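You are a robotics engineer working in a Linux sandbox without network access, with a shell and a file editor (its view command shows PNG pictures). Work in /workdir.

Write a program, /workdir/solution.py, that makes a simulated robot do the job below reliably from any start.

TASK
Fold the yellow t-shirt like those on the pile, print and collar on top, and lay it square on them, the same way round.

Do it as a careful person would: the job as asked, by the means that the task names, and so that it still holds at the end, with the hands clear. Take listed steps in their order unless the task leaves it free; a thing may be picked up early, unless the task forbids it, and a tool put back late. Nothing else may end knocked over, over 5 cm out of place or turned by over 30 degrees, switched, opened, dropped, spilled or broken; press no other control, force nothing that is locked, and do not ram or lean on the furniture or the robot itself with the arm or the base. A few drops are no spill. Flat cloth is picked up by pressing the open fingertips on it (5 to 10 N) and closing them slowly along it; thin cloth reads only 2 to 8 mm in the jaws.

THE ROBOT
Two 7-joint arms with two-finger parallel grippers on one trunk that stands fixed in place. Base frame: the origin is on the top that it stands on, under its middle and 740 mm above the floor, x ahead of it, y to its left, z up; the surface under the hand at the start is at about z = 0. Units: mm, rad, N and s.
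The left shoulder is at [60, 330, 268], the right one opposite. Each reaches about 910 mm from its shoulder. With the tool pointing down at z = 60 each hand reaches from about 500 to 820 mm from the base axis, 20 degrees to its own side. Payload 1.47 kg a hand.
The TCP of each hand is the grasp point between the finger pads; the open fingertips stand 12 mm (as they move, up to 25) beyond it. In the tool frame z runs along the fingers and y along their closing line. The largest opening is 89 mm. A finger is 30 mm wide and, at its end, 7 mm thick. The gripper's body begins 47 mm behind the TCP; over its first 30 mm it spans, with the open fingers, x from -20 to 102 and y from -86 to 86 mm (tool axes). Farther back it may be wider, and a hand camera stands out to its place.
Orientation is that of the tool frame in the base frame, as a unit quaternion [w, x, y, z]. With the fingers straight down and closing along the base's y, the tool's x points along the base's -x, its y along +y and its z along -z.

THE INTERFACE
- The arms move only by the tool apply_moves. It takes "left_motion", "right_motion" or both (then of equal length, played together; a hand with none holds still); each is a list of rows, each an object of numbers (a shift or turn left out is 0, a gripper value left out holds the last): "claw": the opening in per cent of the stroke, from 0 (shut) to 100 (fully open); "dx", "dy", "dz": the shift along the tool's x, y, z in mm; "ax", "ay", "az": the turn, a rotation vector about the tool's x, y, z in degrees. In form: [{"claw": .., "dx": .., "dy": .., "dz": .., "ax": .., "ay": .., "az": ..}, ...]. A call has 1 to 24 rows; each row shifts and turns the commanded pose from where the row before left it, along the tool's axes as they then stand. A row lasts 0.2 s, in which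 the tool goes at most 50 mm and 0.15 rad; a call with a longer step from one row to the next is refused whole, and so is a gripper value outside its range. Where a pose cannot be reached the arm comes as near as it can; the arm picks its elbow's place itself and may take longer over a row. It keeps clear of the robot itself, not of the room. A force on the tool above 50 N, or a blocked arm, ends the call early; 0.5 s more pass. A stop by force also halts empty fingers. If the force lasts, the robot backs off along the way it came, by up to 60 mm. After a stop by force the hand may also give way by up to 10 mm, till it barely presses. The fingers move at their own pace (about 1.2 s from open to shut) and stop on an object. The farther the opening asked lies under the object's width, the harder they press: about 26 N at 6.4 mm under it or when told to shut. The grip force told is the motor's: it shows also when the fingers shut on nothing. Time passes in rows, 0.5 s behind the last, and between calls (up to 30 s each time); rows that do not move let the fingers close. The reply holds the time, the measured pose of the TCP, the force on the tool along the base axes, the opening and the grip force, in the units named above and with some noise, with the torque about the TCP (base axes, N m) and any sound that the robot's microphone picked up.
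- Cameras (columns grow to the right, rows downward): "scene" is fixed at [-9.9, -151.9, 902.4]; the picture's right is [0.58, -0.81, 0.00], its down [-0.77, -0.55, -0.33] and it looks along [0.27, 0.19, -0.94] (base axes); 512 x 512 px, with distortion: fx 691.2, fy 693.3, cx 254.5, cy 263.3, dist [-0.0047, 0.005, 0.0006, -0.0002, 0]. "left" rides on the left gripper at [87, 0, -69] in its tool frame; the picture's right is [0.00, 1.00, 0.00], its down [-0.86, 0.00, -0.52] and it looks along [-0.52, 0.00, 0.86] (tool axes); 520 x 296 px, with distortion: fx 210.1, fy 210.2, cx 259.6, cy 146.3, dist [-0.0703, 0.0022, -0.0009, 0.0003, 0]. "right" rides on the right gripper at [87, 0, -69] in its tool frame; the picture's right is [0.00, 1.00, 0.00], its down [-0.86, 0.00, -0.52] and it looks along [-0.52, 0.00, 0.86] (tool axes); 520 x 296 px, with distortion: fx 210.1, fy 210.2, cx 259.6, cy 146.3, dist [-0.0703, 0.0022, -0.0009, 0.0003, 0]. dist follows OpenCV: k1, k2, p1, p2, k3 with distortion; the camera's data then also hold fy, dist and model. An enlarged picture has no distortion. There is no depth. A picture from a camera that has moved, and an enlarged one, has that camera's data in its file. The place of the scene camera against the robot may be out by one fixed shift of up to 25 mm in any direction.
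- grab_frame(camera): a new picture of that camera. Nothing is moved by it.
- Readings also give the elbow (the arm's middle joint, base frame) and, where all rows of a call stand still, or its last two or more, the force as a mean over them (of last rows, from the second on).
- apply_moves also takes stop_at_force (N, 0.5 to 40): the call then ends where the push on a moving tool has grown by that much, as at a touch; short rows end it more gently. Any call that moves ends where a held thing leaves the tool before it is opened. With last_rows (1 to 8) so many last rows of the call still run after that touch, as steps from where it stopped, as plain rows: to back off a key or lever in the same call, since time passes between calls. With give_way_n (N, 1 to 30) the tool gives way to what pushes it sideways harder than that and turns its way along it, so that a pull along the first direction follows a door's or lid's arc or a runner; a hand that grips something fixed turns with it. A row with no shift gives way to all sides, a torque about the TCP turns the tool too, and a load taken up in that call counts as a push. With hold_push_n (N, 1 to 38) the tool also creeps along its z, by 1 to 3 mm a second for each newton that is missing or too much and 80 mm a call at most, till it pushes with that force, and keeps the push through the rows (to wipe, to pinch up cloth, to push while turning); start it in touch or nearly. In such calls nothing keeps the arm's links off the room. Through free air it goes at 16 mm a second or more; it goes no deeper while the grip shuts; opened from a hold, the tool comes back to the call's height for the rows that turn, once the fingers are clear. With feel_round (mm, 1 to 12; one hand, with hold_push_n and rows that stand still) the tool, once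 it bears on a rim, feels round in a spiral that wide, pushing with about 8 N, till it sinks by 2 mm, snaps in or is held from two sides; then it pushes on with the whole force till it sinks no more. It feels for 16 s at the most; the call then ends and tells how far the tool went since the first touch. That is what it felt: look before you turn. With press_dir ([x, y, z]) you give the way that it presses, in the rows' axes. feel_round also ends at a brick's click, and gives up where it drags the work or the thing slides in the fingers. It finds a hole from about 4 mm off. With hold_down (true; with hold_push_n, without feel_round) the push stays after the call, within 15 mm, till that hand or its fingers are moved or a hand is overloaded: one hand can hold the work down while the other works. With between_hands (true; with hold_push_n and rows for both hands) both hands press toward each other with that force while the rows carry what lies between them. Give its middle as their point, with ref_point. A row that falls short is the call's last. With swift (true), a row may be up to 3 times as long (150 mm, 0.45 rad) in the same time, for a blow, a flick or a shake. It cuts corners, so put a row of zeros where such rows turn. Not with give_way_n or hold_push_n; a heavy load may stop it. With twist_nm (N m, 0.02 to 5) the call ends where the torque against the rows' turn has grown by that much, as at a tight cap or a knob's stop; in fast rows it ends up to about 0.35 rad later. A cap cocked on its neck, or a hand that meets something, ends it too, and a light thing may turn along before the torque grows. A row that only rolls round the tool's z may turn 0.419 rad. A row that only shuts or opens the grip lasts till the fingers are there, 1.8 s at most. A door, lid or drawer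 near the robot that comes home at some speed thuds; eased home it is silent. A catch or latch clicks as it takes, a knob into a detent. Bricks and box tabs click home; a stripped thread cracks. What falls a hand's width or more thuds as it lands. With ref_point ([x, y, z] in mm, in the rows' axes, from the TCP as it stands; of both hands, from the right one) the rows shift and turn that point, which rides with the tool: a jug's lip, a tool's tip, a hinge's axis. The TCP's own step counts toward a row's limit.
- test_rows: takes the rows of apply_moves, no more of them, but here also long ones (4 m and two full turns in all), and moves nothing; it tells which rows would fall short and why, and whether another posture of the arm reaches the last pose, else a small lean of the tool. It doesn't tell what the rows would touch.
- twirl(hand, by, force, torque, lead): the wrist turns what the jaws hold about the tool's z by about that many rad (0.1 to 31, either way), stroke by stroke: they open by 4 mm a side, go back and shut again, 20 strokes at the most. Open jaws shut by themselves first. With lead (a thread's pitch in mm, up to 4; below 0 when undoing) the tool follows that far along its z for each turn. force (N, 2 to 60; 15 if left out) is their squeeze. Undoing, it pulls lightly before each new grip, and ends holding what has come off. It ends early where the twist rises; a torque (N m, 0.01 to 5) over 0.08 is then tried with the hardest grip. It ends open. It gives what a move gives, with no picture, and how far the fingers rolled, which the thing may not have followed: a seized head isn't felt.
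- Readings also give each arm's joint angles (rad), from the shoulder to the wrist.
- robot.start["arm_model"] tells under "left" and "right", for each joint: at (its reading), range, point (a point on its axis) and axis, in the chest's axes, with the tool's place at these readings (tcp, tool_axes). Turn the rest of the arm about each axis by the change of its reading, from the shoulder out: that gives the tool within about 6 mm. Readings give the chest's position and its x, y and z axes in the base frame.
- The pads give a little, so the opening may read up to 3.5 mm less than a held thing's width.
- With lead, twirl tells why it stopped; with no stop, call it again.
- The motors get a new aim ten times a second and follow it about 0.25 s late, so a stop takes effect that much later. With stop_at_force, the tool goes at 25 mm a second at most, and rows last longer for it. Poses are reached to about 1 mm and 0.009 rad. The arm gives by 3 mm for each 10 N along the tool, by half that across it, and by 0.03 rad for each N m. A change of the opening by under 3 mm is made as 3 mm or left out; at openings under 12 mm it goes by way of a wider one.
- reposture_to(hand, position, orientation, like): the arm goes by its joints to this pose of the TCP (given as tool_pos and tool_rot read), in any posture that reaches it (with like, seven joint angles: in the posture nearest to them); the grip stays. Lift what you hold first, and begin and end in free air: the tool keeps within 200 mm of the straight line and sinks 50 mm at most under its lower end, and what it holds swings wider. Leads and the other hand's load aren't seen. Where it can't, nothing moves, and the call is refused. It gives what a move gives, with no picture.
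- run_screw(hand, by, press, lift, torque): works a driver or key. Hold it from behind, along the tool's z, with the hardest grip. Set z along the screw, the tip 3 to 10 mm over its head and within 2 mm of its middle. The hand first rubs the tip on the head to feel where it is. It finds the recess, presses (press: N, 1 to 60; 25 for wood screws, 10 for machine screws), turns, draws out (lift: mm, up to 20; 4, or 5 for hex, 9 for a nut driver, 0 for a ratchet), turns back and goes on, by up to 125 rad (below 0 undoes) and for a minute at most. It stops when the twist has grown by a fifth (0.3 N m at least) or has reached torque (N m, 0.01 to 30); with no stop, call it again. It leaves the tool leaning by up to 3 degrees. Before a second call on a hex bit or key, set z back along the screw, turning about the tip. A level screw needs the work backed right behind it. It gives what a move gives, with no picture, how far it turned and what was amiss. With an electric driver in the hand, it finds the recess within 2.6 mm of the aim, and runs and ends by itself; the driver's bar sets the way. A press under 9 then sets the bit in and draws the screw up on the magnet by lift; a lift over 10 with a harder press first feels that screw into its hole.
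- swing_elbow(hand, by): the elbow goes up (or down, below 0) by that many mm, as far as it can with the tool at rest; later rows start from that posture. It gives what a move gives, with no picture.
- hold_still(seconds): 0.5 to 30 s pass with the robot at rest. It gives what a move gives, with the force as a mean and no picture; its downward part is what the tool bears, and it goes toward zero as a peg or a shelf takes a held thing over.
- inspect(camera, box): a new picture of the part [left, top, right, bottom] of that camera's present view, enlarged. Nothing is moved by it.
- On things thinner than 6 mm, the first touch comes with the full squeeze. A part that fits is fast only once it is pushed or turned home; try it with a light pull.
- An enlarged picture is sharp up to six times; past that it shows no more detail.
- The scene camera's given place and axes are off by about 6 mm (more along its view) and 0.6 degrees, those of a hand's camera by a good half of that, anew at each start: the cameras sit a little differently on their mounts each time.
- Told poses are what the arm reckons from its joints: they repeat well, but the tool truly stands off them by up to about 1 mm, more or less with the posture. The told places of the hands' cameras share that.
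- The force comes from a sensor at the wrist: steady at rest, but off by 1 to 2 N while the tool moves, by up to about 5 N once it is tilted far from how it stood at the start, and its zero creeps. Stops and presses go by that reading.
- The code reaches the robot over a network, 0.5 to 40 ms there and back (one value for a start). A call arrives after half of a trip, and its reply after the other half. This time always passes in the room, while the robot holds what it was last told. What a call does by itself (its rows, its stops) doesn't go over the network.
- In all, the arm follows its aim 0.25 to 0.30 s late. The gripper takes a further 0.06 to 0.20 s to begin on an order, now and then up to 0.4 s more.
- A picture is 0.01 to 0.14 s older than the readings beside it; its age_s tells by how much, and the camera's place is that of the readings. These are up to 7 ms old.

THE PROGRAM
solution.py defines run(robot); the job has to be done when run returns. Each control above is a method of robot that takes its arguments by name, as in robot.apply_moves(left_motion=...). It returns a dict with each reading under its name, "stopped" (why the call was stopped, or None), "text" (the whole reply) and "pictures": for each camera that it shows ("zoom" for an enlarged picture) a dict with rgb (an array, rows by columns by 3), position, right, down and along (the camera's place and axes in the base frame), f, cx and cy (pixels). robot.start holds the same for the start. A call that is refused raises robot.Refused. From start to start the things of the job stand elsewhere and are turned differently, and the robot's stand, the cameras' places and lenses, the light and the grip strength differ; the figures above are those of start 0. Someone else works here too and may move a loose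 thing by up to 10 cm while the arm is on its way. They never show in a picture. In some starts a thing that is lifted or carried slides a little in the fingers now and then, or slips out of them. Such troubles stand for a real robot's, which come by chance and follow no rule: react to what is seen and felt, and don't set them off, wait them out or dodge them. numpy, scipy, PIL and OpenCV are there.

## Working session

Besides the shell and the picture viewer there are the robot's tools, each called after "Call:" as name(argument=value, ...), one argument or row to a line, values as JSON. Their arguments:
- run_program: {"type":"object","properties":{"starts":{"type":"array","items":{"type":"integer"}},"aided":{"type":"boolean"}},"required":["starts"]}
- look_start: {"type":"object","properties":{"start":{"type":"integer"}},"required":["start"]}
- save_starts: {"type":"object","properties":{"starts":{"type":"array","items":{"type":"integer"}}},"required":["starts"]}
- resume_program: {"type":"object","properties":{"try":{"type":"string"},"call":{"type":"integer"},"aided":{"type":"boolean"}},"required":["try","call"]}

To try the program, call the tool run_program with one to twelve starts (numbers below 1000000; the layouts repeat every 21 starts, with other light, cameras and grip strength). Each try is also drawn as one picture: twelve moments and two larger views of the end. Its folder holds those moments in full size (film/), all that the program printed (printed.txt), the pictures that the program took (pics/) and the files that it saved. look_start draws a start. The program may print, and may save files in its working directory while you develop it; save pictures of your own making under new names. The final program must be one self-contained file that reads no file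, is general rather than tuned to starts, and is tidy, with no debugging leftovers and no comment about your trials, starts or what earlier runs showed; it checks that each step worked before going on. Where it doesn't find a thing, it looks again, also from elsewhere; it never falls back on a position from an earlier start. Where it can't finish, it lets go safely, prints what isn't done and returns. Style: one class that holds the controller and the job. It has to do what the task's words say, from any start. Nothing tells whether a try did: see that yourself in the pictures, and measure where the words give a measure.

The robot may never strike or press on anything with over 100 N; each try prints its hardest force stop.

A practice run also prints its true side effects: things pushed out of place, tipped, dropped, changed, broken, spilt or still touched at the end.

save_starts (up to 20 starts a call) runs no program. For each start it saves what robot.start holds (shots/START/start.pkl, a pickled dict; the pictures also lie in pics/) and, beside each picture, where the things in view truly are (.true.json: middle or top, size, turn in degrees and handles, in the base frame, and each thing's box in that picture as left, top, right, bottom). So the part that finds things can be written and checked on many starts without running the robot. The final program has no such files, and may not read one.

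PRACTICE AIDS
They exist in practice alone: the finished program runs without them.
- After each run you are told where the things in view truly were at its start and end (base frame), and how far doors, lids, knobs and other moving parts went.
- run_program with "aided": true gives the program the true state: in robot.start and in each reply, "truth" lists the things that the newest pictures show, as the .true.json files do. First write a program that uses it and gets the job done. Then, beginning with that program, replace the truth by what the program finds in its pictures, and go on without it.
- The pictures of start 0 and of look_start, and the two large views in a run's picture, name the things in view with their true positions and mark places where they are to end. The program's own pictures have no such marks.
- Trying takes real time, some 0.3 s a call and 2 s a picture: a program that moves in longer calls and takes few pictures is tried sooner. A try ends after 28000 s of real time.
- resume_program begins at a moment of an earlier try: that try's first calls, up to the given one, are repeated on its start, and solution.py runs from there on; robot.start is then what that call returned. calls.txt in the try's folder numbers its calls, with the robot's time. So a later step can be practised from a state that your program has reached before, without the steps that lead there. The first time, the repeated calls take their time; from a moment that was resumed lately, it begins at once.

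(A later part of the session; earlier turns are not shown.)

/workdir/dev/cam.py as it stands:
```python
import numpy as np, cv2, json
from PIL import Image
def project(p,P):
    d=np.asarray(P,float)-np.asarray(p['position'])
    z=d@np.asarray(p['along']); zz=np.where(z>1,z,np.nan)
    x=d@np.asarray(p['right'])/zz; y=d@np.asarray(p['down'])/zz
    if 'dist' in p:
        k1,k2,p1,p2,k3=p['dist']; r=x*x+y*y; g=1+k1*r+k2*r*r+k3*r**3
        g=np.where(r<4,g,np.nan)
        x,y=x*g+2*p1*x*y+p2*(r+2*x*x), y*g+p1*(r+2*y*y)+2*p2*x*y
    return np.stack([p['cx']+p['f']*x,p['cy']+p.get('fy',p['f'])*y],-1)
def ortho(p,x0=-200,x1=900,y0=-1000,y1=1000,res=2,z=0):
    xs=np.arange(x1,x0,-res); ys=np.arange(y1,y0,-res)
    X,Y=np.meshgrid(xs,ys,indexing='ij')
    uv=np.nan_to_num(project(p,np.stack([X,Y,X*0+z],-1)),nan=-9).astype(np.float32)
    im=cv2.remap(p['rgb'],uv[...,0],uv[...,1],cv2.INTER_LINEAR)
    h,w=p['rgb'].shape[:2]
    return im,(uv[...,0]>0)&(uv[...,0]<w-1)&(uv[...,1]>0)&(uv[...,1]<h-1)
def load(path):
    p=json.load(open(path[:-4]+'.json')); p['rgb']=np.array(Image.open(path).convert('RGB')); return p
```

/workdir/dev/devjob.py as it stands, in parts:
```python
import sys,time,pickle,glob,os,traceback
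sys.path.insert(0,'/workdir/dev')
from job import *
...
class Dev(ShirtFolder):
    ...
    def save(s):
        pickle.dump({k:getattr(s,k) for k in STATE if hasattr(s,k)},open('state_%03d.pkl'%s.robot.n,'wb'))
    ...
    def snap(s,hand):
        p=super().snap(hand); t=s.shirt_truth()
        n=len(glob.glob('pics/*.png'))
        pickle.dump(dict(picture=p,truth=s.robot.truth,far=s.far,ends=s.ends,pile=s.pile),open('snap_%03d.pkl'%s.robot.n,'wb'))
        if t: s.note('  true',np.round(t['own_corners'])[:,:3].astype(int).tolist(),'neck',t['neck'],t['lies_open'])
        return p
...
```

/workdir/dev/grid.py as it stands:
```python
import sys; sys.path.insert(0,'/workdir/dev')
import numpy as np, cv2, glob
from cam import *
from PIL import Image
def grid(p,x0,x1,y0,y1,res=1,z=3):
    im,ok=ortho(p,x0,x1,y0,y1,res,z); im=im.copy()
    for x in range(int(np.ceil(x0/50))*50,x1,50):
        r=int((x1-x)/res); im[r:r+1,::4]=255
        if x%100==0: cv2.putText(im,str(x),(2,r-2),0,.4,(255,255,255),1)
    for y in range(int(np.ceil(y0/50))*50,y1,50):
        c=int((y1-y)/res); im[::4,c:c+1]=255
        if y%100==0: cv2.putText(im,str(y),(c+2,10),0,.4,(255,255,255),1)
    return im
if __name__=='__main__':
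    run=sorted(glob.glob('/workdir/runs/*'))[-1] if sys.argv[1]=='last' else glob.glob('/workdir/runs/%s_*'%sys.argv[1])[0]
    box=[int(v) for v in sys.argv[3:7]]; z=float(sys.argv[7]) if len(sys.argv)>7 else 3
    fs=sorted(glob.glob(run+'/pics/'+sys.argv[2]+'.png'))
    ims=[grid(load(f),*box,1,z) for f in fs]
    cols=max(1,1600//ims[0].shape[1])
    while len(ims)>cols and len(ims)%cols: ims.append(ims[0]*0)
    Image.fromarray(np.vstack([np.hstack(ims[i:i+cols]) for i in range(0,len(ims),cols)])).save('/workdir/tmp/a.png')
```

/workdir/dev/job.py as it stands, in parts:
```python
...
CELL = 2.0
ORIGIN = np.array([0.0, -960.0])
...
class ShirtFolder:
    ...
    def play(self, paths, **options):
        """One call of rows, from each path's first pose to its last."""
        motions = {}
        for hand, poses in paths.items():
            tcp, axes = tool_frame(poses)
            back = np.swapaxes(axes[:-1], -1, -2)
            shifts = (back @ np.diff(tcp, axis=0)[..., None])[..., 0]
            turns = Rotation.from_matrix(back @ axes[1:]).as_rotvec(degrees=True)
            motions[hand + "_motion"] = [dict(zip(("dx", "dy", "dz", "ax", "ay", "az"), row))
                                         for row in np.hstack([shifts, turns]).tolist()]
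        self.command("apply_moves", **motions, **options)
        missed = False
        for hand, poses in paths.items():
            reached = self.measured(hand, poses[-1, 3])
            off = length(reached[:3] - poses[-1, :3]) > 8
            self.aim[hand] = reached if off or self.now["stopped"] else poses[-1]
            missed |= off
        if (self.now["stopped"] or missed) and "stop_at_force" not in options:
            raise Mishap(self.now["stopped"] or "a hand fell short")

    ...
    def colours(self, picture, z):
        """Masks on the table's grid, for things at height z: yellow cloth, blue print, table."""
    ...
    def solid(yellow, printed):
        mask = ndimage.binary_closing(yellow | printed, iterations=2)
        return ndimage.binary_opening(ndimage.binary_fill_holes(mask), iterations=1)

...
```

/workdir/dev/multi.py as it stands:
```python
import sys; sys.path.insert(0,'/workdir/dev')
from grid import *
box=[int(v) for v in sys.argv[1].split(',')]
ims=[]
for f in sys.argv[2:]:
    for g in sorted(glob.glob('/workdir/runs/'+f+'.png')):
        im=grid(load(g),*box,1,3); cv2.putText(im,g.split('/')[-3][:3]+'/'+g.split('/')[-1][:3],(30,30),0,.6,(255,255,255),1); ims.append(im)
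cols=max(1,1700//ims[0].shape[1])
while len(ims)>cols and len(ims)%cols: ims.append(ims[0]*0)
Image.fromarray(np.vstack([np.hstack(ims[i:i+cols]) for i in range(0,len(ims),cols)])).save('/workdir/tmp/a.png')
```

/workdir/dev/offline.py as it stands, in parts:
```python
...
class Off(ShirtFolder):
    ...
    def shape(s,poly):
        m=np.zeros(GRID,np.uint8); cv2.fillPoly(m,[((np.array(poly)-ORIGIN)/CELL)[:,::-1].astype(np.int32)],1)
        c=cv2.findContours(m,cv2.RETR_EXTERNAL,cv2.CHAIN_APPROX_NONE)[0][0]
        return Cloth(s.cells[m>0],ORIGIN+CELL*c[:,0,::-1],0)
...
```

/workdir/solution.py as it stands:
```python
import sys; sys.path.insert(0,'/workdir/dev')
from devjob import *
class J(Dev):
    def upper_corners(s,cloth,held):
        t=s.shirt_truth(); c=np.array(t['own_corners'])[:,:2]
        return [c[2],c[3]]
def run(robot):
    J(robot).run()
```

```bash
cd /workdir; sed -e 's/apply_moves//; s/_motion//g; s/\[[0-9]*s t=/[/' runs/025*/moves.txt | awk 'NR>=30 && NR<=90' | cut -c1-330
```

```text
[82 c37] reposture_to {'hand': 'right'} l:[400, 440, 260, 0, 0, 0] F[0.3, 0.2, 0.0] o35.1 q3=-0.0 e-7 r:[409, -78, 469, 0, -24, 0] F[0.0, 0.0, 0.0] o35.1 q3=0.0 e21  
[84 c38]  {'right': 1} l:[400, 440, 260, 0, 0, 0] F[0.2, 0.2, 0.0] o35.1 q3=-0.0 e-7 r:[409, -78, 469, 0, -24, 0] F[-0.1, -0.1, 0.0] o88.8 q3=0.0 e22  
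[89 c40] reposture_to {'hand': 'right'} l:[400, 440, 260, 0, 0, 0] F[0.2, 0.2, 0.0] o35.1 q3=-0.0 e-7 r:[433, -238, 110, 124, 0, 0] F[-0.2, -0.2, 0.2] o88.8 q3=-0.1 e70  
[90 c41] reposture_to {'hand': 'left'} l:[384, 191, 110, -78, 0, 0] F[-0.1, 0.2, -0.2] o35.1 q3=0.0 e39 r:[433, -238, 110, 124, 0, 0] F[-0.3, -0.1, 0.1] o88.8 q3=-0.1 e70  
[92 c42]  {'left': 1, 'right': 1} l:[384, 191, 110, -78, 0, 0] F[0.2, 0.2, 0.2] o39.9 q3=0.0 e39 r:[433, -238, 110, 124, 0, 0] F[-0.2, -0.1, 0.1] o40.5 q3=-0.1 e70  
[93 c43]  {'left': 3, 'right': 3} l:[385, 191, 9, -78, 0, 0] F[-0.1, -0.1, 0.2] o40.5 q3=0.0 e118 r:[432, -239, 9, 124, 0, 0] F[-0.6, -0.2, 0.1] o40.5 q3=-0.0 e143  
[95 c44]  {'left': 3, 'right': 3, 'hold_push_n': 7.0} l:[389, 190, 3, -78, -1, 1] F[1.8, 0.4, 7.3] o4.5 q3=0.0 e126 r:[435, -238, 2, 124, 0, 0] F[-0.2, -0.3, 5.8] o3.9 q3=-0.0 e150  
[98 c45]  {'left': 12, 'right': 12} l:[330, 133, 377, -85, 0, 0] F[0.0, 0.1, -0.4] o4.5 q3=0.1 e-14 r:[329, -287, 377, 118, 0, 0] F[-0.3, 0.3, 0.4] o3.9 q3=-0.1 e-69  
[100 c46]  {'left': 3, 'right': 3, 'stop_at_force': 2.5} l:[331, 163, 376, -85, 0, 0] F[-0.1, -1.5, -0.5] o4.5 q3=0.1 e-26 r:[329, -315, 377, 117, 0, 0] F[0.0, 2.0, -0.2] o3.9 q3=-0.1 e-73  
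[101 c47]  {'left': 5, 'right': 5} l:[234, 160, 353, -85, 0, 0] F[0.0, -0.8, -0.6] o4.5 q3=0.1 e-91 r:[233, -313, 354, 129, -9, 20] F[-0.3, 1.6, -0.2] o3.9 q3=-0.1 e-67  
[102 c48] swing_elbow {'hand': 'left', 'by': 300.0} l:[235, 160, 354, -85, 0, 0] F[0.0, -1.0, -0.4] o4.5 q3=0.1 e-91 r:[233, -312, 354, 129, -9, 20] F[-0.3, 1.8, -0.1] o3.9 q3=-0.1 e-66  ['left hand out of reach, approached as far as the arm can: row 1']
[103 c49]  {'left': 1, 'right': 1} l:[210, 160, 348, -85, 0, 0] F[0.0, -1.9, -0.2] o4.5 q3=0.2 e-105 r:[209, -312, 348, 132, -12, 24] F[-0.1, 1.7, -0.2] o3.6 q3=-0.1 e-67  
[104 c50] swing_elbow {'hand': 'left', 'by': 300.0} l:[210, 160, 348, -85, 0, 0] F[0.2, -1.7, -0.4] o4.5 q3=0.2 e-105 r:[209, -312, 348, 132, -12, 24] F[-0.1, 1.7, 0.1] o3.6 q3=-0.1 e-67  ['left hand out of reach, approached as far as the arm can: row 1']
[105 c51]  {'left': 1, 'right': 1} l:[210, 160, 318, -85, 0, 0] F[-0.4, -1.3, -0.4] o4.5 q3=0.2 e-111 r:[209, -313, 317, 132, -12, 24] F[-0.2, 1.8, 0.0] o3.6 q3=-0.1 e-73  
[106 c52] swing_elbow {'hand': 'left', 'by': 300.0} l:[210, 160, 318, -85, 0, 0] F[-0.3, -1.3, -0.3] o4.5 q3=0.2 e-111 r:[209, -313, 317, 132, -12, 24] F[-0.2, 1.9, 0.0] o3.6 q3=-0.1 e-73  ['left hand out of reach, approached as far as the arm can: row 1']
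[106 c53]  {'left': 1, 'right': 1} l:[210, 160, 288, -85, 0, 0] F[0.5, -1.1, -0.3] o4.5 q3=0.2 e-116 r:[208, -312, 288, 132, -12, 24] F[-0.2, 1.9, 0.0] o3.6 q3=-0.1 e-78  
[108 c54] swing_elbow {'hand': 'left', 'by': 300.0} l:[210, 160, 287, -85, 0, 0] F[-0.1, -1.3, -0.3] o4.5 q3=-0.0 e-68 r:[208, -312, 288, 132, -12, 24] F[-0.2, 2.0, -0.3] o3.6 q3=-0.1 e-78  ['left hand out of reach, approached as far as the arm can: row 1']
[111 c55]  {'left': 13, 'right': 13} l:[488, 159, 17, -85, 0, 0] F[-0.2, -1.3, -0.2] o4.5 q3=-0.3 e175 r:[489, -315, 19, 117, 0, 0] F[-0.2, 1.3, 0.1] o3.6 q3=-0.2 e170  
[113 c56]  {'left': 3, 'right': 3} l:[488, 160, 17, -85, 0, 0] F[0.2, 0.2, -0.1] o35.7 q3=-0.3 e175 r:[489, -315, 19, 117, 0, 0] F[-0.2, -0.2, 0.1] o35.7 q3=-0.2 e170  
[114 c57]  {'left': 3, 'right': 3} l:[498, 160, 118, -85, 0, 0] F[-0.7, 0.1, -0.5] o35.7 q3=-0.3 e136 r:[499, -314, 119, 117, 0, 0] F[-0.2, -0.1, 0.3] o35.7 q3=-0.2 e117  
[116 c58] reposture_to {'hand': 'left'} l:[399, 440, 260, 0, 0, 0] F[-0.3, -0.1, 0.0] o35.7 q3=-0.0 e-7 r:[498, -314, 119, 117, 0, 0] F[-0.2, 0.0, 0.0] o35.7 q3=-0.2 e117  
[120 c59] reposture_to {'hand': 'right'} l:[400, 440, 260, 0, 0, 0] F[-0.3, 0.0, -0.1] o35.7 q3=-0.0 e-7 r:[358, -78, 469, 0, -24, 0] F[0.0, 0.1, 0.1] o35.7 q3=0.0 e8  
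[122 c60]  {'right': 1} l:[400, 440, 260, 0, 0, 0] F[-0.3, -0.2, 0.0] o35.7 q3=-0.0 e-7 r:[358, -78, 469, 0, -24, 0] F[-0.2, 0.0, 0.0] o88.8 q3=0.0 e8  
[127 c62] reposture_to {'hand': 'right'} l:[400, 439, 260, 0, 0, 0] F[-0.3, -0.1, 0.2] o35.7 q3=-0.0 e-7 r:[500, -301, 110, 123, 0, 0] F[-0.4, 0.1, 0.0] o88.8 q3=-0.1 e121  
[129 c63] reposture_to {'hand': 'left'} l:[241, 40, 109, -38, 0, 0] F[0.3, 0.1, -0.3] o35.7 q3=0.0 e40 r:[500, -301, 110, 123, 0, 0] F[-0.3, -0.2, -0.1] o88.8 q3=-0.1 e121  
[130 c64]  {'left': 1, 'right': 1} l:[242, 40, 110, -38, 0, 0] F[0.5, 0.4, -0.1] o39.6 q3=0.0 e40 r:[500, -301, 110, 123, 0, 0] F[-0.5, 0.0, -0.1] o39.6 q3=-0.1 e121  
[132 c65]  {'left': 3, 'right': 3} l:[243, 40, 10, -39, 0, 0] F[-0.4, 0.0, 0.0] o39.6 q3=0.0 e89 r:[500, -301, 9, 123, 0, 0] F[-0.4, 0.2, 0.2] o39.6 q3=-0.1 e185  
[134 c66]  {'left': 3, 'right': 3, 'hold_push_n': 7.0} l:[244, 38, 2, -39, 0, 0] F[0.5, 0.9, 7.1] o3.6 q3=0.0 e94 r:[501, -300, 2, 123, 0, 0] F[-0.1, -0.1, 6.0] o4.5 q3=-0.1 e190  
[137 c67]  {'left': 12, 'right': 12} l:[330, 133, 376, -75, 0, 0] F[0.1, 0.0, -0.7] o3.3 q3=-0.2 e19 r:[330, -286, 378, 85, 0, 1] F[-0.3, 0.1, -0.2] o4.5 q3=0.0 e-69  
[139 c68]  {'left': 4, 'right': 4, 'stop_at_force': 2.5} l:[329, 158, 376, -75, 0, 0] F[-0.1, -1.7, -0.3] o3.3 q3=-0.3 e12 r:[331, -311, 378, 85, 0, 1] F[-0.2, 1.9, -0.3] o4.5 q3=-0.0 e-72 stopped in row 4 (left hand): the force on the tool changed by as much as was asked; the commanded pose now lies on the row's line, as far al
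[143 c69]  {'left': 20, 'right': 20} l:[489, 155, 22, -76, 0, 0] F[0.3, -1.1, -0.2] o3.3 q3=-0.5 e168 r:[490, -310, 22, 85, 0, 0] F[-0.3, 1.5, -0.3] o3.9 q3=-0.1 e169  
[145 c70]  {'left': 3, 'right': 3} l:[489, 155, 22, -76, 0, 0] F[0.2, 0.0, -0.1] o35.1 q3=-0.5 e168 r:[490, -310, 22, 85, 0, 0] F[-0.5, 0.2, -0.1] o35.1 q3=-0.1 e169  
[146 c71]  {'left': 3, 'right': 3} l:[499, 155, 122, -76, 0, 0] F[-0.3, 0.4, -0.3] o35.1 q3=-0.5 e133 r:[500, -310, 123, 85, 0, 0] F[-0.3, 0.2, -0.2] o35.1 q3=-0.1 e115  
[149 c72] reposture_to {'hand': 'left'} l:[399, 440, 260, 0, 0, 0] F[-0.1, 0.0, 0.3] o35.1 q3=-0.0 e-7 r:[500, -310, 122, 85, 0, 0] F[-0.4, 0.0, -0.2] o35.1 q3=-0.1 e115  
[152 c73] reposture_to {'hand': 'right'} l:[400, 440, 260, 0, 0, 0] F[-0.1, 0.2, 0.3] o35.1 q3=-0.0 e-6 r:[359, -77, 469, 0, -24, 0] F[-0.2, 0.0, -0.2] o35.1 q3=0.0 e8  
[154 c74]  {'right': 1} l:[400, 440, 260, 0, 0, 0] F[0.0, 0.2, 0.2] o35.1 q3=-0.0 e-6 r:[359, -77, 469, 0, -24, 0] F[-0.2, -0.1, 0.0] o88.8 q3=0.0 e8  
[159 c76] reposture_to {'hand': 'right'} l:[400, 440, 260, 0, 0, 0] F[0.0, 0.2, 0.2] o35.1 q3=-0.0 e-6 r:[230, -204, 110, 137, -12, 12] F[-0.3, 0.0, 0.0] o88.8 q3=0.0 e-34  
[162 c77] reposture_to {'hand': 'left'} l:[222, 46, 110, 47, 0, 0] F[0.4, 0.7, 0.4] o35.1 q3=0.1 e30 r:[230, -204, 110, 137, -12, 12] F[-0.5, 0.1, 0.0] o88.8 q3=0.0 e-34  
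[164 c78]  {'left': 1, 'right': 1} l:[222, 46, 110, 47, 0, 0] F[0.2, 0.5, 0.0] o40.5 q3=0.1 e30 r:[230, -204, 110, 137, -12, 12] F[-0.5, -0.1, 0.3] o39.9 q3=0.0 e-34  
[165 c79]  {'left': 5, 'right': 5} l:[223, 41, 9, 46, 0, 0] F[0.2, 0.6, 0.0] o40.5 q3=0.1 e82 r:[229, -198, 15, 137, -24, 0] F[-0.6, -0.3, -0.2] o39.9 q3=-0.3 e40  
[171 c80]  {'left': 3, 'right': 3, 'hold_push_n': 7.0} l:[224, 38, 2, 46, 0, -1] F[0.7, -1.6, 5.5] o6.3 q3=0.1 e87 r:[228, -194, 8, 137, -24, -1] F[-0.2, -1.1, 7.3] o2.1 q3=-0.3 e49  
[177 c81]  {'left': 24, 'right': 24} l:[476, 93, 435, -30, 1, 0] F[-0.3, 0.5, -0.1] o3.9 q3=-0.3 e136 r:[258, 37, 437, 55, 0, 0] F[-0.5, 0.2, -0.2] o2.1 q3=0.6 e54  
[178 c82]  {'left': 2, 'right': 2} l:[481, 96, 435, -30, 1, 0] F[-1.5, 0.3, -0.3] o3.9 q3=-0.3 e139 r:[241, 97, 436, 45, 0, 0] F[0.7, 0.0, -0.6] o2.1 q3=0.7 e100  
[183 c83]  {'left': 24, 'right': 24} l:[478, -224, 24, -57, 0, 10] F[-1.1, 0.0, -0.1] o3.9 q3=-0.2 e202 r:[239, -228, 29, 48, -9, 31] F[0.9, -0.1, -0.2] o2.1 q3=-0.4 e30  
[184 c84]  {'left': 1, 'right': 1} l:[478, -238, 10, -60, 0, 12] F[-1.0, -0.1, 0.5] o3.9 q3=-0.2 e201 r:[239, -240, 14, 45, -12, 36] F[1.0, -0.3, -0.1] o2.1 q3=-0.5 e71  
[186 c85]  {'left': 3, 'right': 3} l:[478, -238, 10, -60, 0, 12] F[0.5, 0.4, 0.9] o36.0 q3=-0.2 e201 r:[238, -240, 14, 45, -12, 36] F[-1.1, -0.1, 0.9] o36.0 q3=-0.5 e70  
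[188 c86]  {'left': 3, 'right': 3} l:[479, -246, 109, -60, 0, 12] F[-0.1, 0.6, -0.1] o36.0 q3=-0.2 e203 r:[239, -247, 114, 45, -11, 36] F[-0.4, -0.5, -0.2] o36.0 q3=-0.4 e-49  
[190 c87] reposture_to {'hand': 'left'} l:[400, 440, 260, 0, 0, 0] F[-0.1, 0.3, 0.0] o36.0 q3=-0.0 e-7 r:[239, -246, 114, 45, -11, 36] F[-0.5, -0.5, -0.1] o36.0 q3=-0.4 e-50  
[194 c88] reposture_to {'hand': 'right'} l:[400, 440, 260, 0, 0, 0] F[-0.3, 0.0, 0.5] o36.0 q3=-0.0 e-6 r:[379, -48, 469, 0, -24, 0] F[-0.8, -0.2, -0.2] o36.0 q3=0.0 e30  
[196 c89]  {'right': 1} l:[400, 440, 260, 0, 0, 0] F[-0.3, 0.0, 0.5] o36.0 q3=-0.0 e-6 r:[379, -48, 469, 0, -24, 0] F[-0.6, -0.2, -0.3] o88.8 q3=0.0 e30  
[201 c91] reposture_to {'hand': 'right'} l:[400, 440, 260, 0, 0, 0] F[-0.1, 0.1, 0.4] o36.0 q3=-0.0 e-6 r:[240, -223, 110, -49, 0, -12] F[-0.6, 0.1, 0.1] o88.8 q3=-0.0 e-49  
[204 c92] reposture_to {'hand': 'left'} l:[490, -241, 111, -140, 0, 12] F[0.0, 0.0, 0.0] o36.0 q3=0.0 e208 r:[240, -224, 110, -49, 0, -12] F[-0.8, -0.2, 0.0] o88.8 q3=-0.0 e-49  
[206 c93]  {'left': 1, 'right': 1} l:[489, -243, 109, -140, 0, 12] F[0.3, 0.1, 0.3] o39.9 q3=0.0 e208 r:[240, -224, 110, -49, 0, -12] F[-0.9, 0.0, -0.1] o39.9 q3=-0.0 e-49  
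[208 c94]  {'left': 6, 'right': 6} l:[485, -244, 11, -125, -12, 0] F[-0.3, 0.3, 0.3] o39.9 q3=0.1 e250 r:[243, -224, 15, -50, 24, 0] F[-0.3, -0.3, 0.1] o39.9 q3=-0.5 e37  
[213 c95]  {'left': 3, 'right': 3, 'hold_push_n': 7.0} l:[484, -248, 5, -125, -12, 0] F[0.5, 0.6, 6.9] o3.9 q3=0.1 e250 r:[244, -220, 9, -49, 24, 1] F[0.2, 0.4, 8.0] o3.9 q3=-0.5 e45  
[218 c96]  {'left': 24, 'right': 24} l:[340, 114, 436, -109, 0, 0] F[0.5, 0.3, 0.5] o3.6 q3=-0.1 e35 r:[409, -56, 436, -73, 0, -1] F[-0.7, -0.3, -0.8] o3.9 q3=0.2 e101  
[220 c97]  {'left': 6, 'right': 6} l:[241, 96, 437, -135, 0, 0] F[11.2, 1.1, 0.4] o3.3 q3=0.0 e2 r:[478, 99, 434, -44, 1, 11] F[-11.8, -1.1, -0.9] o3.6 q3=0.3 e185  
[223 c98]  {'right': 13, 'left': 13} l:[243, -48, 64, -135, 0, 0] F[11.0, 1.2, -0.2] o3.3 q3=0.2 e95 r:[481, -46, 57, -44, 1, 11] F[-11.8, -1.1, -0.3] o3.6 q3=0.2 e166  
[226 c99]  {'left': 3, 'right': 3} l:[247, -47, 64, -134, 0, 0] F[0.1, 0.1, 0.3] o36.0 q3=0.2 e95 r:[477, -45, 56, -44, 1, 10] F[-0.9, -0.2, -0.8] o35.7 q3=0.2 e166  
[227 c100]  {'left': 3, 'right': 3} l:[239, -49, 162, -135, 0, 0] F[0.0, 0.4, 0.0] o36.0 q3=0.2 e61 r:[486, -49, 160, -45, 0, 12] F[-0.7, 0.1, -0.3] o35.7 q3=0.2 e115  
[229 c101] reposture_to {'hand': 'left'} l:[399, 441, 260, 0, 0, 0] F[-0.1, 0.0, 0.4] o36.0 q3=-0.0 e-6 r:[486, -48, 160, -45, 0, 12] F[-0.8, -0.2, -0.4] o35.7 q3=0.2 e116  
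```

```bash
cd /workdir; cat > dev/snaps.py <<'EOF'
"snaps.py 'RUNGLOB:n1,n2|all' ... [box=x0,x1,y0,y1] [res=2] : top views of the program's looks"
import sys,glob,pickle; sys.path.insert(0,'/workdir/dev')
from cam import *
box=(60,640,-420,380); res=2; z=3; files=[]
for a in sys.argv[1:]:
    if a.startswith('box='): box=[int(v) for v in a[4:].split(',')]
    elif a.startswith('res='): res=float(a[4:])
    elif a.startswith('z='): z=float(a[2:])
    else:
        r,_,ns=a.partition(':')
        for d in sorted(glob.glob('/workdir/runs/%s*'%r)):
            fs=sorted(glob.glob(d+'/snap_*.pkl'))
            if ns.startswith('s'): fs=eval('fs[%s]'%ns[1:].replace('..',':'))
            elif ns: fs=[f for f in fs if str(int(f[-7:-4])) in ns.split(',')]
            files+=fs
ims=[]; x0,x1,y0,y1=box
px=lambda p:(int((y1-p[1])/res),int((x1-p[0])/res))
for f in files:
    d=pickle.load(open(f,'rb')); im=ortho(d['picture'],*box,res,z)[0].copy()
    for x in range(-(-x0//100)*100,x1,100): im[px((x,0))[1]-1,::5]=255
    for y in range(-(-y0//100)*100,y1,100): im[::5,px((0,y))[0]-1]=255 if y else (255,0,0)
    for t in d['truth'] or []:
        if 'own_corners' in t:
            for n,p in zip('HHSSN',t['own_corners']+[t['neck']]): cv2.putText(im,n,(px(p)[0]-4,px(p)[1]+4),0,.4,(255,0,0),1)
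    cv2.putText(im,f.split('/')[-2].replace('_start','s')+' c'+f[-7:-4],(4,14),0,.45,(255,255,255),1); ims.append(im)
cols=max(1,1650//ims[0].shape[1])
while len(ims)>cols and len(ims)%cols: ims.append(ims[0]*0)
Image.fromarray(np.vstack([np.hstack(ims[i:i+cols]) for i in range(0,len(ims),cols)])).save('/workdir/tmp/a.png')
EOF
python3 dev/snaps.py 025
```

```text
(no output)
```

View /workdir/tmp/a.png

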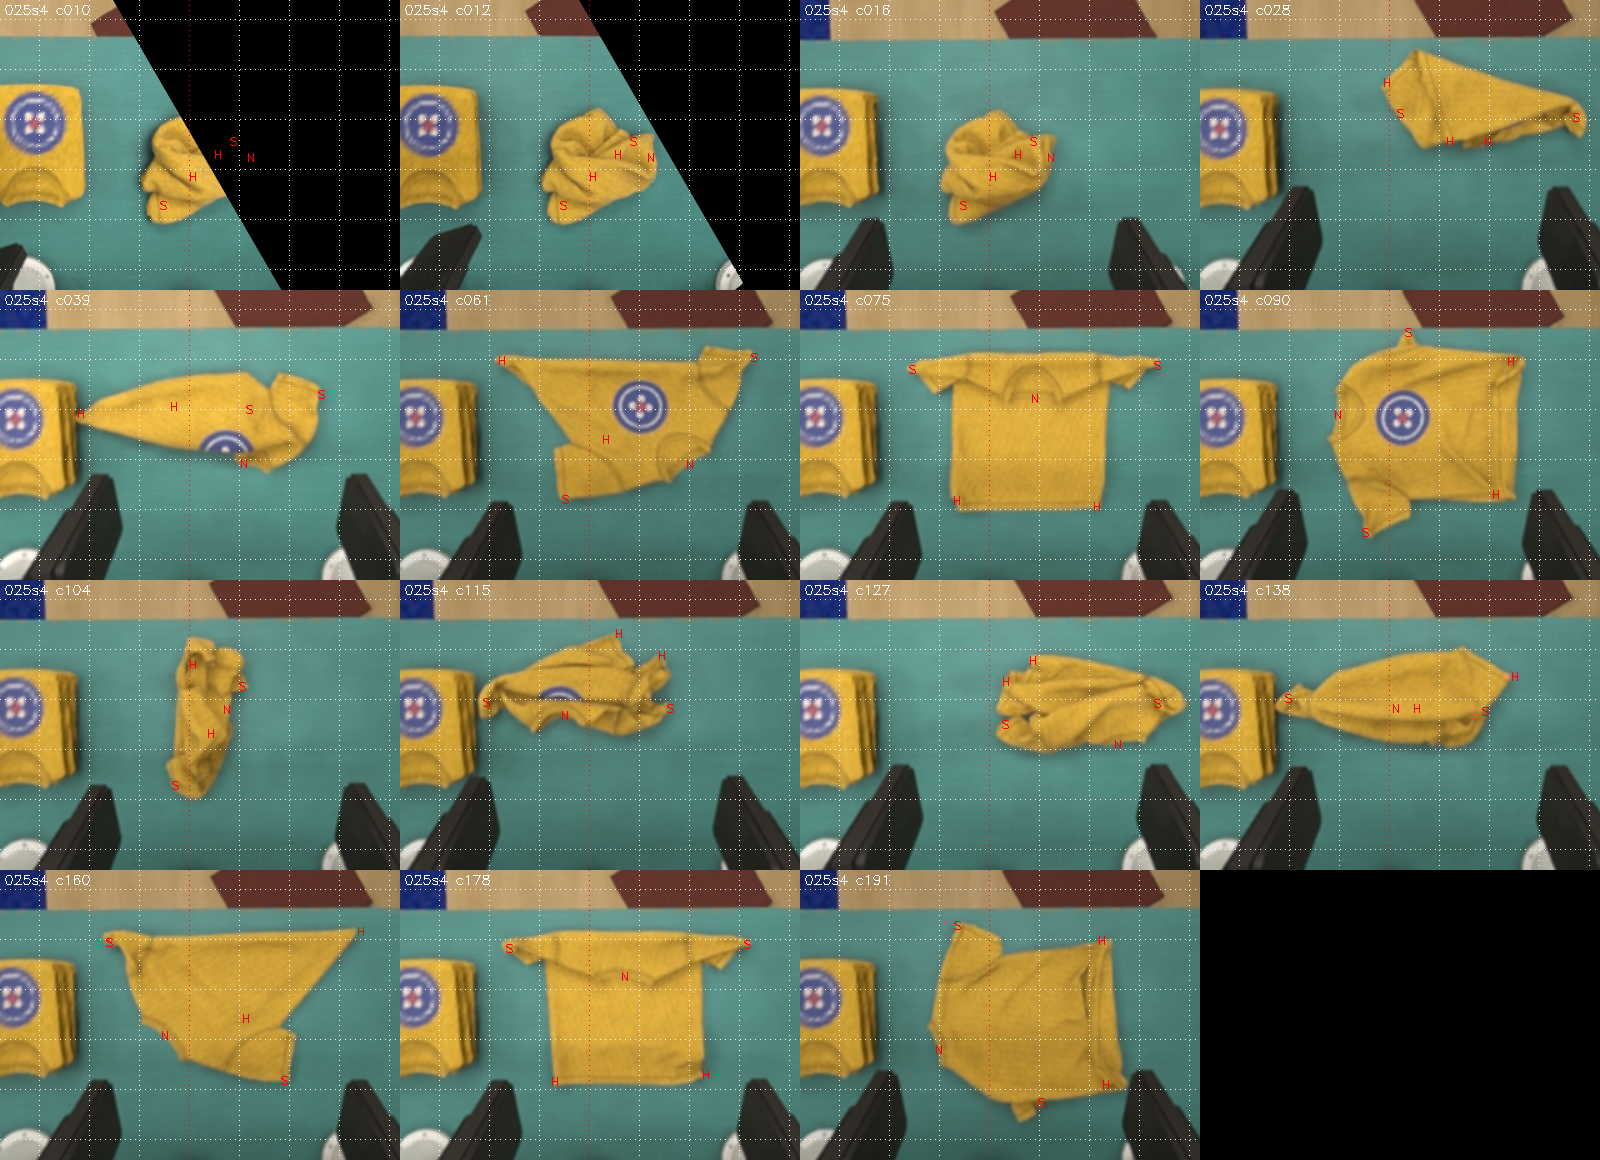

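```bash
cd /workdir; cat > dev/masks.py <<'EOF'
import sys,glob,pickle; sys.path.insert(0,'/workdir/dev')
from offline import *
from cam import ortho
from PIL import Image
def loadsnap(r,n):
    d=pickle.load(open(glob.glob('/workdir/runs/%s*/snap_%03d.pkl'%(r,n))[0],'rb')); j=Off(4); j.far,j.ends,j.pile=d['far'],d['ends'],d['pile']; return j,d
if __name__=='__main__':
    ims=[]
    for a in sys.argv[1:]:
        r,n=a.split(':'); j,d=loadsnap(r,int(n)); p=d['picture']; print(p['rgb'].shape,p['f'])
        box=(100,620,-400,420); im=ortho(p,*box,1,5)[0].copy()
        m=j.solid(*j.colours(p,5.)[:2])
        for c in cv2.findContours(m.astype(np.uint8),cv2.RETR_EXTERNAL,cv2.CHAIN_APPROX_NONE)[0]:
            for x,y in ORIGIN+CELL*c[:,0,::-1]:
                if box[0]<x<box[1] and box[2]<y<box[3]: im[int(box[1]-x),int(box[3]-y)]=(255,0,0)
        ims.append(im)
    while len(ims)%2: ims.append(ims[0]*0)
    Image.fromarray(np.vstack([np.hstack(ims[i:i+2]) for i in range(0,len(ims),2)])).save('/workdir/tmp/a.png')
EOF
python3 dev/masks.py 025:75 025:90 025:178 025:191
```

```text
(295, 520, 3) 189.9
(295, 520, 3) 189.9
(295, 520, 3) 189.9
(295, 520, 3) 189.9
```

View /workdir/tmp/a.png

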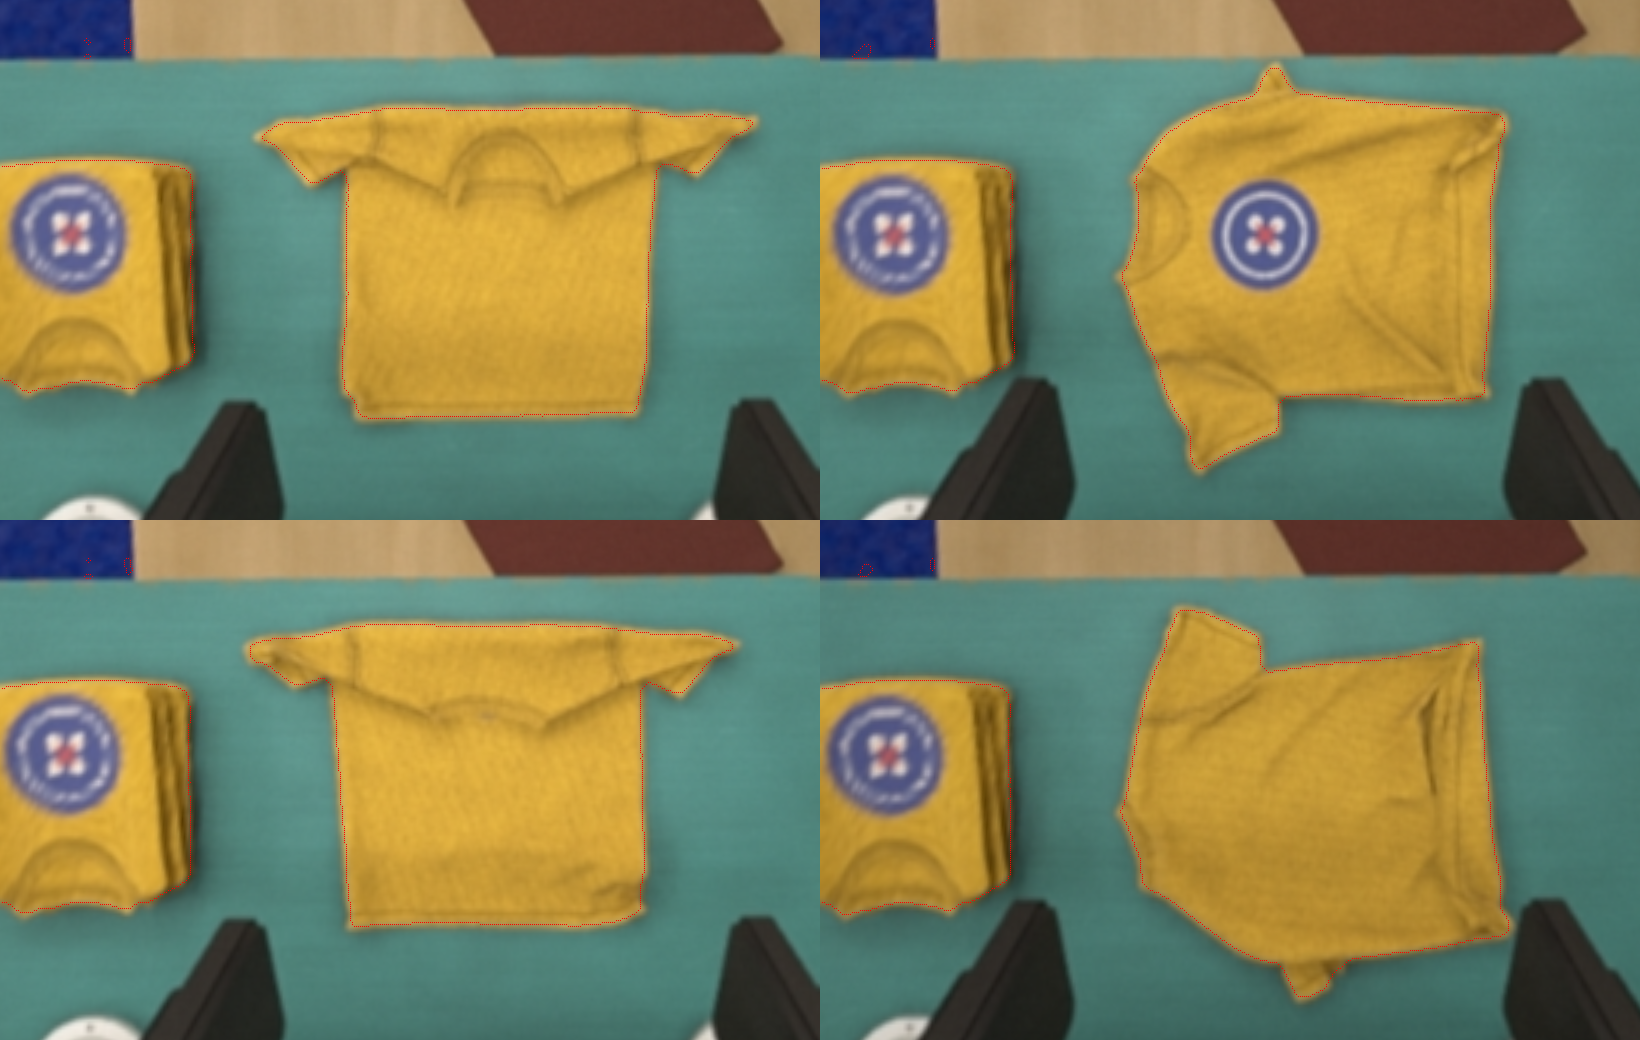

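```bash
cd /workdir; cat runs/011*/solution.py | head -40; cat runs/020*/solution.py | head -40; python3 dev/multi.py 50,650,-400,400 '011*/pics/070*' '020*/pics/113*'; python3 -c "
import json,glob
for f in glob.glob('/workdir/runs/020*/pics/113*.json')+glob.glob('/workdir/runs/025*/pics/00[0-9]*.json'): print(f[-25:],open(f).read()[:400])"; grep -n "def look" -A12 dev/base.py dev/lib.py | head -40
```

```text
import sys; sys.path.insert(0,'/workdir/dev')
from base import *
def run(robot):
    j=Base(robot)
    j.move(dict(left=P((260,90),250,-90),right=P((260,-195),250,90)))
    j.pinch(dict(left=P((202,82),0,-95),right=P((176,-190),0,85)),claw=50)
    j.pic('left'); j.pic('right')
    def both(x,z,l,w=136): return dict(left=P((x,-70+w),z,-90,(l[0],-l[1])),right=P((x,-70-w),z,90,(l[0],l[1])))
    j.move(dict(left=j.up('left',60),right=j.up('right',60)),both(330,470,(-15,10)))
    j.pic('left'); j.pic('right'); j.pic('scene'); j.corners()
    j.move(both(150,440,(-35,5)),both(150,400,(-35,5)),dict(both(540,35,(-35,5)),step=35))
    j.pic('left'); j.pic('right'); j.corners()
    j.move(dict(left_claw=50,right_claw=50,rows=4),both(580,110,(-30,5)),
        dict(left=P((450,300),350,-30,(0,0)),right=P((440,-70),490,0,(25,0)),right_claw=100))
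    j.pic('right'); j.zoom('right',[140,80,380,260]);j.pic('scene'); j.corners()
import sys; sys.path.insert(0,'/workdir/dev')
from base import *
def look(j,h,x=440,y=-70):
    repost(j,h,P((x,y),490,0,(25,0))); j.move({h+'_claw':100}); j.zoom(h,[140,80,380,260])
def run(robot):
    j=Base(robot)
    R=-10*unit(52)
    repost(j,'right',P((175,-185),100,52,R*1.5),-.3)
    repost(j,'left',P((175,70),100,-52,(0,0)),-.3)
    j.pinch(dict(left=P((167,76),0,-52,(0,0)),right=P((165,-192),0,52,R)),claw=45,via=60,over=8)
    def both(x,z,l,y=-58,w=135,st=40,a=52): return dict(left=at((x,y+w),z,-a,(l,-3)),right=at((x,y-w),z,a,(l,3)),step=st)
    j.move(both(200,100,-15),both(340,330,-15),both(480,440,0),both(540,420,10),tag='lift'); j.pic('left'); j.corners()
    j.move(both(520,380,10),both(330,230,-5),both(200,90,-10),both(150,18,-12,st=25),tag='lay'); j.pic('left'); j.pic('right')
    j.move(dict(left_claw=40,right_claw=40,rows=3),both(150,60,-15),both(250,200,-15),dict(left=P((400,300),300,0)),tag='let go')
    look(j,'right'); j.corners()
start4/pics/113_zoom.json {"position": [489.3, -69.4, 587.3], "right": [0.0009, -1.0, 0.0008], "down": [-0.9944, -0.0009, 0.1056], "along": [-0.1056, -0.0009, -0.9944], "f": 330.2, "cx": 259.4, "cy": 107.4, "age_s": 0.03}
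tart4/pics/007_right.json {"position": [498.7, -219.1, 576.3], "right": [0.0011, -1.0, 0.0017], "down": [-0.9813, -0.0007, 0.1926], "along": [-0.1926, -0.0019, -0.9813], "f": 210.1, "cx": 259.6, "cy": 146.3, "fy": 210.2, "dist": [-0.0703, 0.0022, -0.0009, 0.0003, 0], "model": "radial", "age_s": 0.044}
start4/pics/000_left.json {"position": [298.3, 74.3, 417.9], "right": [-0.0004, 1.0, -0.0009], "down": [0.8554, 0.0007, 0.5179], "along": [0.5179, -0.0006, -0.8554], "f": 210.1, "cx": 259.6, "cy": 146.3, "fy": 210.2, "dist": [-0.0703, 0.0022, -0.0009, 0.0003, 0], "model": "radial", "age_s": 0.039}
start4/pics/006_left.json {"position": [499.4, 221.6, 578.4], "right": [0.0023, -1.0, 0.0002], "down": [-0.9819, -0.0022, 0.1889], "along": [-0.1889, -0.0007, -0.9819], "f": 210.1, "cx": 259.6, "cy": 146.3, "fy": 210.2, "dist": [-0.0703, 0.0022, -0.0009, 0.0003, 0], "model": "radial", "age_s": 0.031}
tart4/pics/000_scene.json {"position": [208.4, -253.2, 883.9], "right": [0.989, 0.1478, 0.0], "down": [0.1411, -0.9443, -0.2973], "along": [-0.0439, 0.294, -0.9548], "f": 691.2, "cx": 254.5, "cy": 263.3, "fy": 693.3, "dist": [-0.0047, 0.005, 0.0006, -0.0002, 0], "model": "radial", "age_s": 0.043}
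tart4/pics/000_right.json {"position": [290.9, -268.3, 416.3], "right": [-0.0037, 1.0, 0.0012], "down": [0.8554, 0.0026, 0.518], "along": [0.518, 0.003, -0.8554], "f": 210.1, "cx": 259.6, "cy": 146.3, "fy": 210.2, "dist": [-0.0703, 0.0022, -0.0009, 0.0003, 0], "model": "radial", "age_s": 0.032}
```

View /workdir/tmp/a.png

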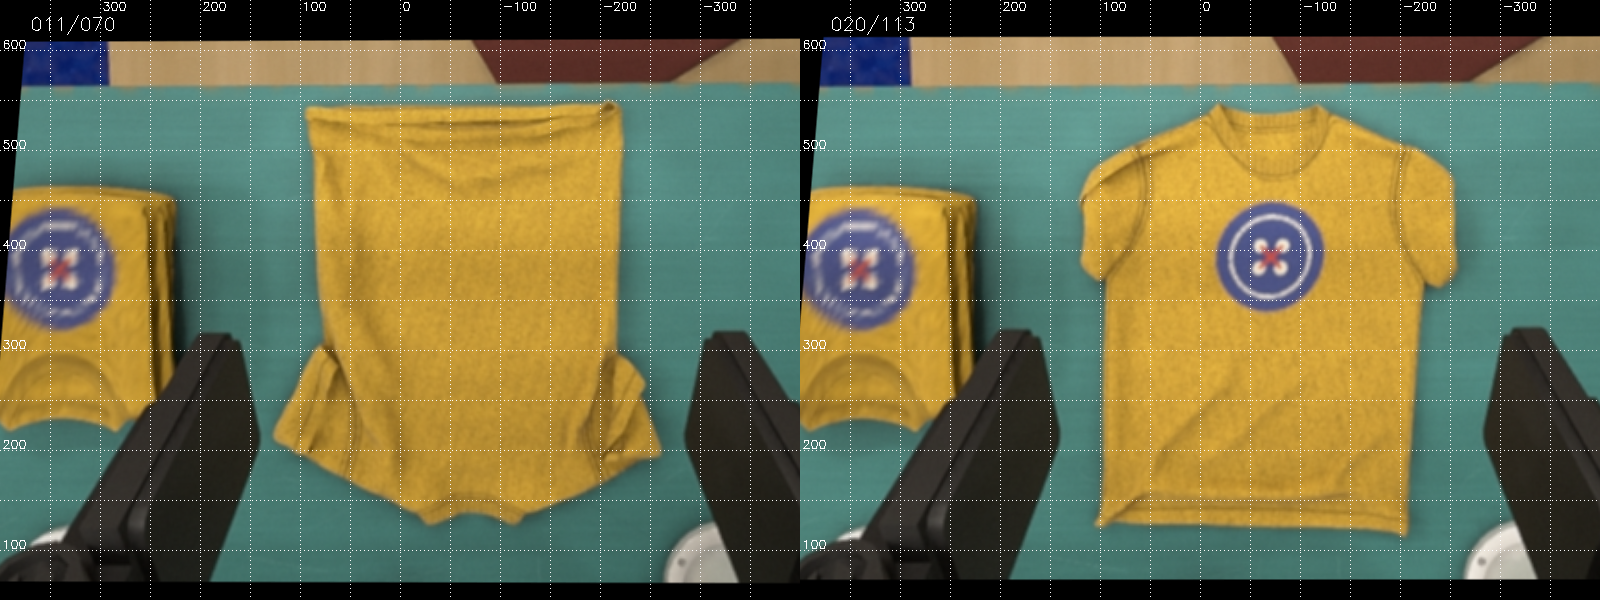

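```bash
cd /workdir; sed -e 's/apply_moves//; s/_motion//g; s/\[[0-9]*s t=/[/' runs/025*/moves.txt | grep -E " c(10[5-9]|11[0-2]|11[6-9]|12[0-4]|13[1-5]|14[0-3])\]" | cut -c1-300
```

```text
[235 c105] reposture_to {'hand': 'right'} l:[400, 440, 260, 0, 0, 0] F[0.0, -0.1, 0.4] o36.0 q3=-0.0 e-7 r:[225, -2, 110, -4, 0, 0] F[-0.8, 0.0, -0.6] o88.5 q3=0.1 e54  
[236 c106]  {'right': 1} l:[400, 440, 260, 0, 0, 0] F[-0.1, 0.1, 0.4] o36.0 q3=-0.0 e-7 r:[225, -2, 110, -4, 0, 0] F[-0.8, -0.2, -0.3] o45.3 q3=0.1 e54  
[238 c107]  {'right': 3} l:[400, 440, 260, 0, 0, 0] F[-0.1, 0.0, 0.4] o36.0 q3=-0.0 e-7 r:[225, -2, 9, -4, 0, 0] F[-0.8, 0.1, -0.7] o45.3 q3=0.1 e94  
[240 c108]  {'right': 3, 'hold_push_n': 7.0} l:[400, 440, 260, 0, 0, 0] F[0.0, 0.0, 0.4] o36.0 q3=-0.0 e-7 r:[228, 1, 3, -4, 0, 1] F[-0.4, 1.4, 7.0] o6.3 q3=0.1 e98  
[246 c109]  {'right': 24} l:[400, 440, 260, 0, 0, 0] F[-0.1, 0.1, 0.5] o36.0 q3=-0.0 e-7 r:[389, -185, 380, 0, 0, -1] F[-0.8, -0.6, -0.9] o6.0 q3=-0.3 e33  
[250 c110]  {'right': 16} l:[400, 440, 260, 0, 0, 0] F[0.0, 0.0, 0.3] o36.0 q3=-0.0 e-7 r:[389, 199, 18, 0, 0, -1] F[-0.4, -0.3, -0.3] o6.0 q3=-0.1 e172  
[251 c111]  {'right': 3} l:[400, 440, 260, 0, 0, 0] F[-0.1, 0.0, 0.4] o36.0 q3=-0.0 e-7 r:[389, 198, 17, 0, 0, -1] F[-0.2, -0.8, -0.1] o34.8 q3=-0.1 e172  
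[252 c112]  {'right': 3} l:[400, 440, 260, 0, 0, 0] F[0.0, -0.1, 0.3] o36.0 q3=-0.0 e-7 r:[388, 198, 118, 0, 0, -1] F[-0.8, -0.2, -0.2] o35.1 q3=-0.1 e160  
[260 c116] reposture_to {'hand': 'right'} l:[400, 440, 260, 0, 0, 0] F[-0.1, -0.1, 0.4] o36.0 q3=-0.0 e-7 r:[400, -439, 259, 0, 0, 0] F[-0.8, 0.2, -0.5] o88.5 q3=-0.0 e-6  
[261 c117] reposture_to {'hand': 'left'} l:[386, 196, 110, -52, 1, 0] F[-0.1, 0.6, 0.4] o36.0 q3=0.0 e40 r:[400, -440, 259, 0, 0, 0] F[-0.8, -0.1, -0.5] o88.5 q3=-0.0 e-6  
[262 c118]  {'left': 1} l:[386, 196, 110, -52, 0, 0] F[-0.3, 0.6, 0.1] o44.1 q3=0.0 e39 r:[400, -439, 259, 0, 0, 0] F[-0.7, 0.0, -0.3] o88.5 q3=-0.0 e-6  
[264 c119]  {'left': 4} l:[387, 196, 13, -67, 12, 0] F[0.2, 0.2, 1.4] o44.1 q3=0.1 e137 r:[400, -439, 259, 0, 0, 0] F[-0.8, 0.2, -0.5] o88.5 q3=-0.0 e-6  
[266 c120]  {'left': 3, 'hold_push_n': 7.0} l:[387, 197, 10, -67, 11, 0] F[-0.3, -0.2, 7.0] o4.8 q3=0.0 e139 r:[400, -439, 259, 0, 0, 0] F[-0.8, 0.1, -0.4] o88.5 q3=-0.0 e-6  
[271 c121]  {'left': 24} l:[389, -22, 324, -75, 0, 0] F[-0.1, 0.3, -0.1] o4.8 q3=0.3 e101 r:[400, -439, 259, 0, 0, 0] F[-0.8, 0.1, -0.5] o88.5 q3=-0.0 e-6  
[275 c122]  {'left': 14} l:[387, -358, 19, -75, -12, 12] F[0.3, 0.1, 0.3] o4.8 q3=0.2 e184 r:[400, -439, 259, 0, 0, 0] F[-0.8, 0.0, -0.4] o88.5 q3=-0.0 e-6  
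[277 c123]  {'left': 3} l:[387, -358, 19, -75, -12, 12] F[-0.1, 0.2, 0.4] o35.7 q3=0.2 e184 r:[400, -439, 259, 0, 0, 0] F[-0.9, -0.1, -0.5] o88.5 q3=-0.0 e-6  
[278 c124]  {'left': 3} l:[388, -358, 119, -75, -12, 12] F[0.2, 0.4, 0.1] o35.7 q3=0.2 e177 r:[400, -439, 259, 0, 0, 0] F[-0.9, -0.1, -0.3] o88.5 q3=-0.0 e-6  
[292 c131]  {'right': 3, 'hold_push_n': 7.0} l:[400, 440, 260, 0, 0, 0] F[0.4, 0.5, 0.5] o35.7 q3=-0.0 e-7 r:[338, -33, 3, -50, 0, 0] F[-1.8, -0.7, 6.4] o5.1 q3=0.0 e134  
[297 c132]  {'right': 24} l:[400, 440, 260, 0, 0, 0] F[0.3, 0.3, 0.6] o35.7 q3=-0.0 e-7 r:[390, -187, 377, -45, 0, 0] F[-0.6, 0.1, -0.7] o4.8 q3=-0.2 e19  
[301 c133]  {'right': 16} l:[400, 440, 260, 0, 0, 0] F[0.3, 0.4, 0.4] o35.7 q3=-0.0 e-7 r:[389, 201, 21, -45, 0, 0] F[-1.0, -0.3, -0.3] o4.8 q3=0.1 e190  
[302 c134]  {'right': 3} l:[400, 440, 260, 0, 0, 0] F[0.1, 0.4, 0.5] o35.7 q3=-0.0 e-7 r:[389, 201, 22, -45, 0, 0] F[-0.7, -0.2, -0.4] o36.0 q3=0.1 e190  
[304 c135]  {'right': 3} l:[400, 440, 260, 0, 0, 0] F[0.2, 0.5, 0.5] o35.7 q3=-0.0 e-7 r:[389, 202, 122, -45, 0, 0] F[-0.9, -0.4, -0.3] o36.0 q3=0.1 e175  
[314 c140] reposture_to {'hand': 'left'} l:[388, 192, 110, -76, 0, 0] F[0.4, 0.3, 0.2] o35.7 q3=0.0 e42 r:[441, -216, 110, 100, 0, 0] F[-0.9, -0.2, -0.2] o88.8 q3=-0.1 e82  
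[316 c141]  {'left': 1, 'right': 1} l:[389, 192, 110, -76, 0, 0] F[-0.1, 0.3, 0.4] o39.6 q3=0.0 e43 r:[441, -216, 110, 100, 0, 0] F[-0.9, -0.2, -0.2] o40.5 q3=-0.1 e82  
[317 c142]  {'left': 3, 'right': 3} l:[389, 193, 9, -76, 0, 0] F[0.2, 0.2, 0.1] o39.6 q3=0.0 e120 r:[442, -216, 9, 100, 0, 0] F[-0.9, -0.5, 0.0] o40.5 q3=-0.1 e152  
[320 c143]  {'left': 3, 'right': 3, 'hold_push_n': 7.0} l:[392, 192, 4, -76, 0, 1] F[1.8, 0.9, 7.4] o4.5 q3=0.0 e126 r:[445, -215, 2, 99, 0, 0] F[-0.9, 0.6, 7.3] o3.3 q3=-0.0 e159  
```

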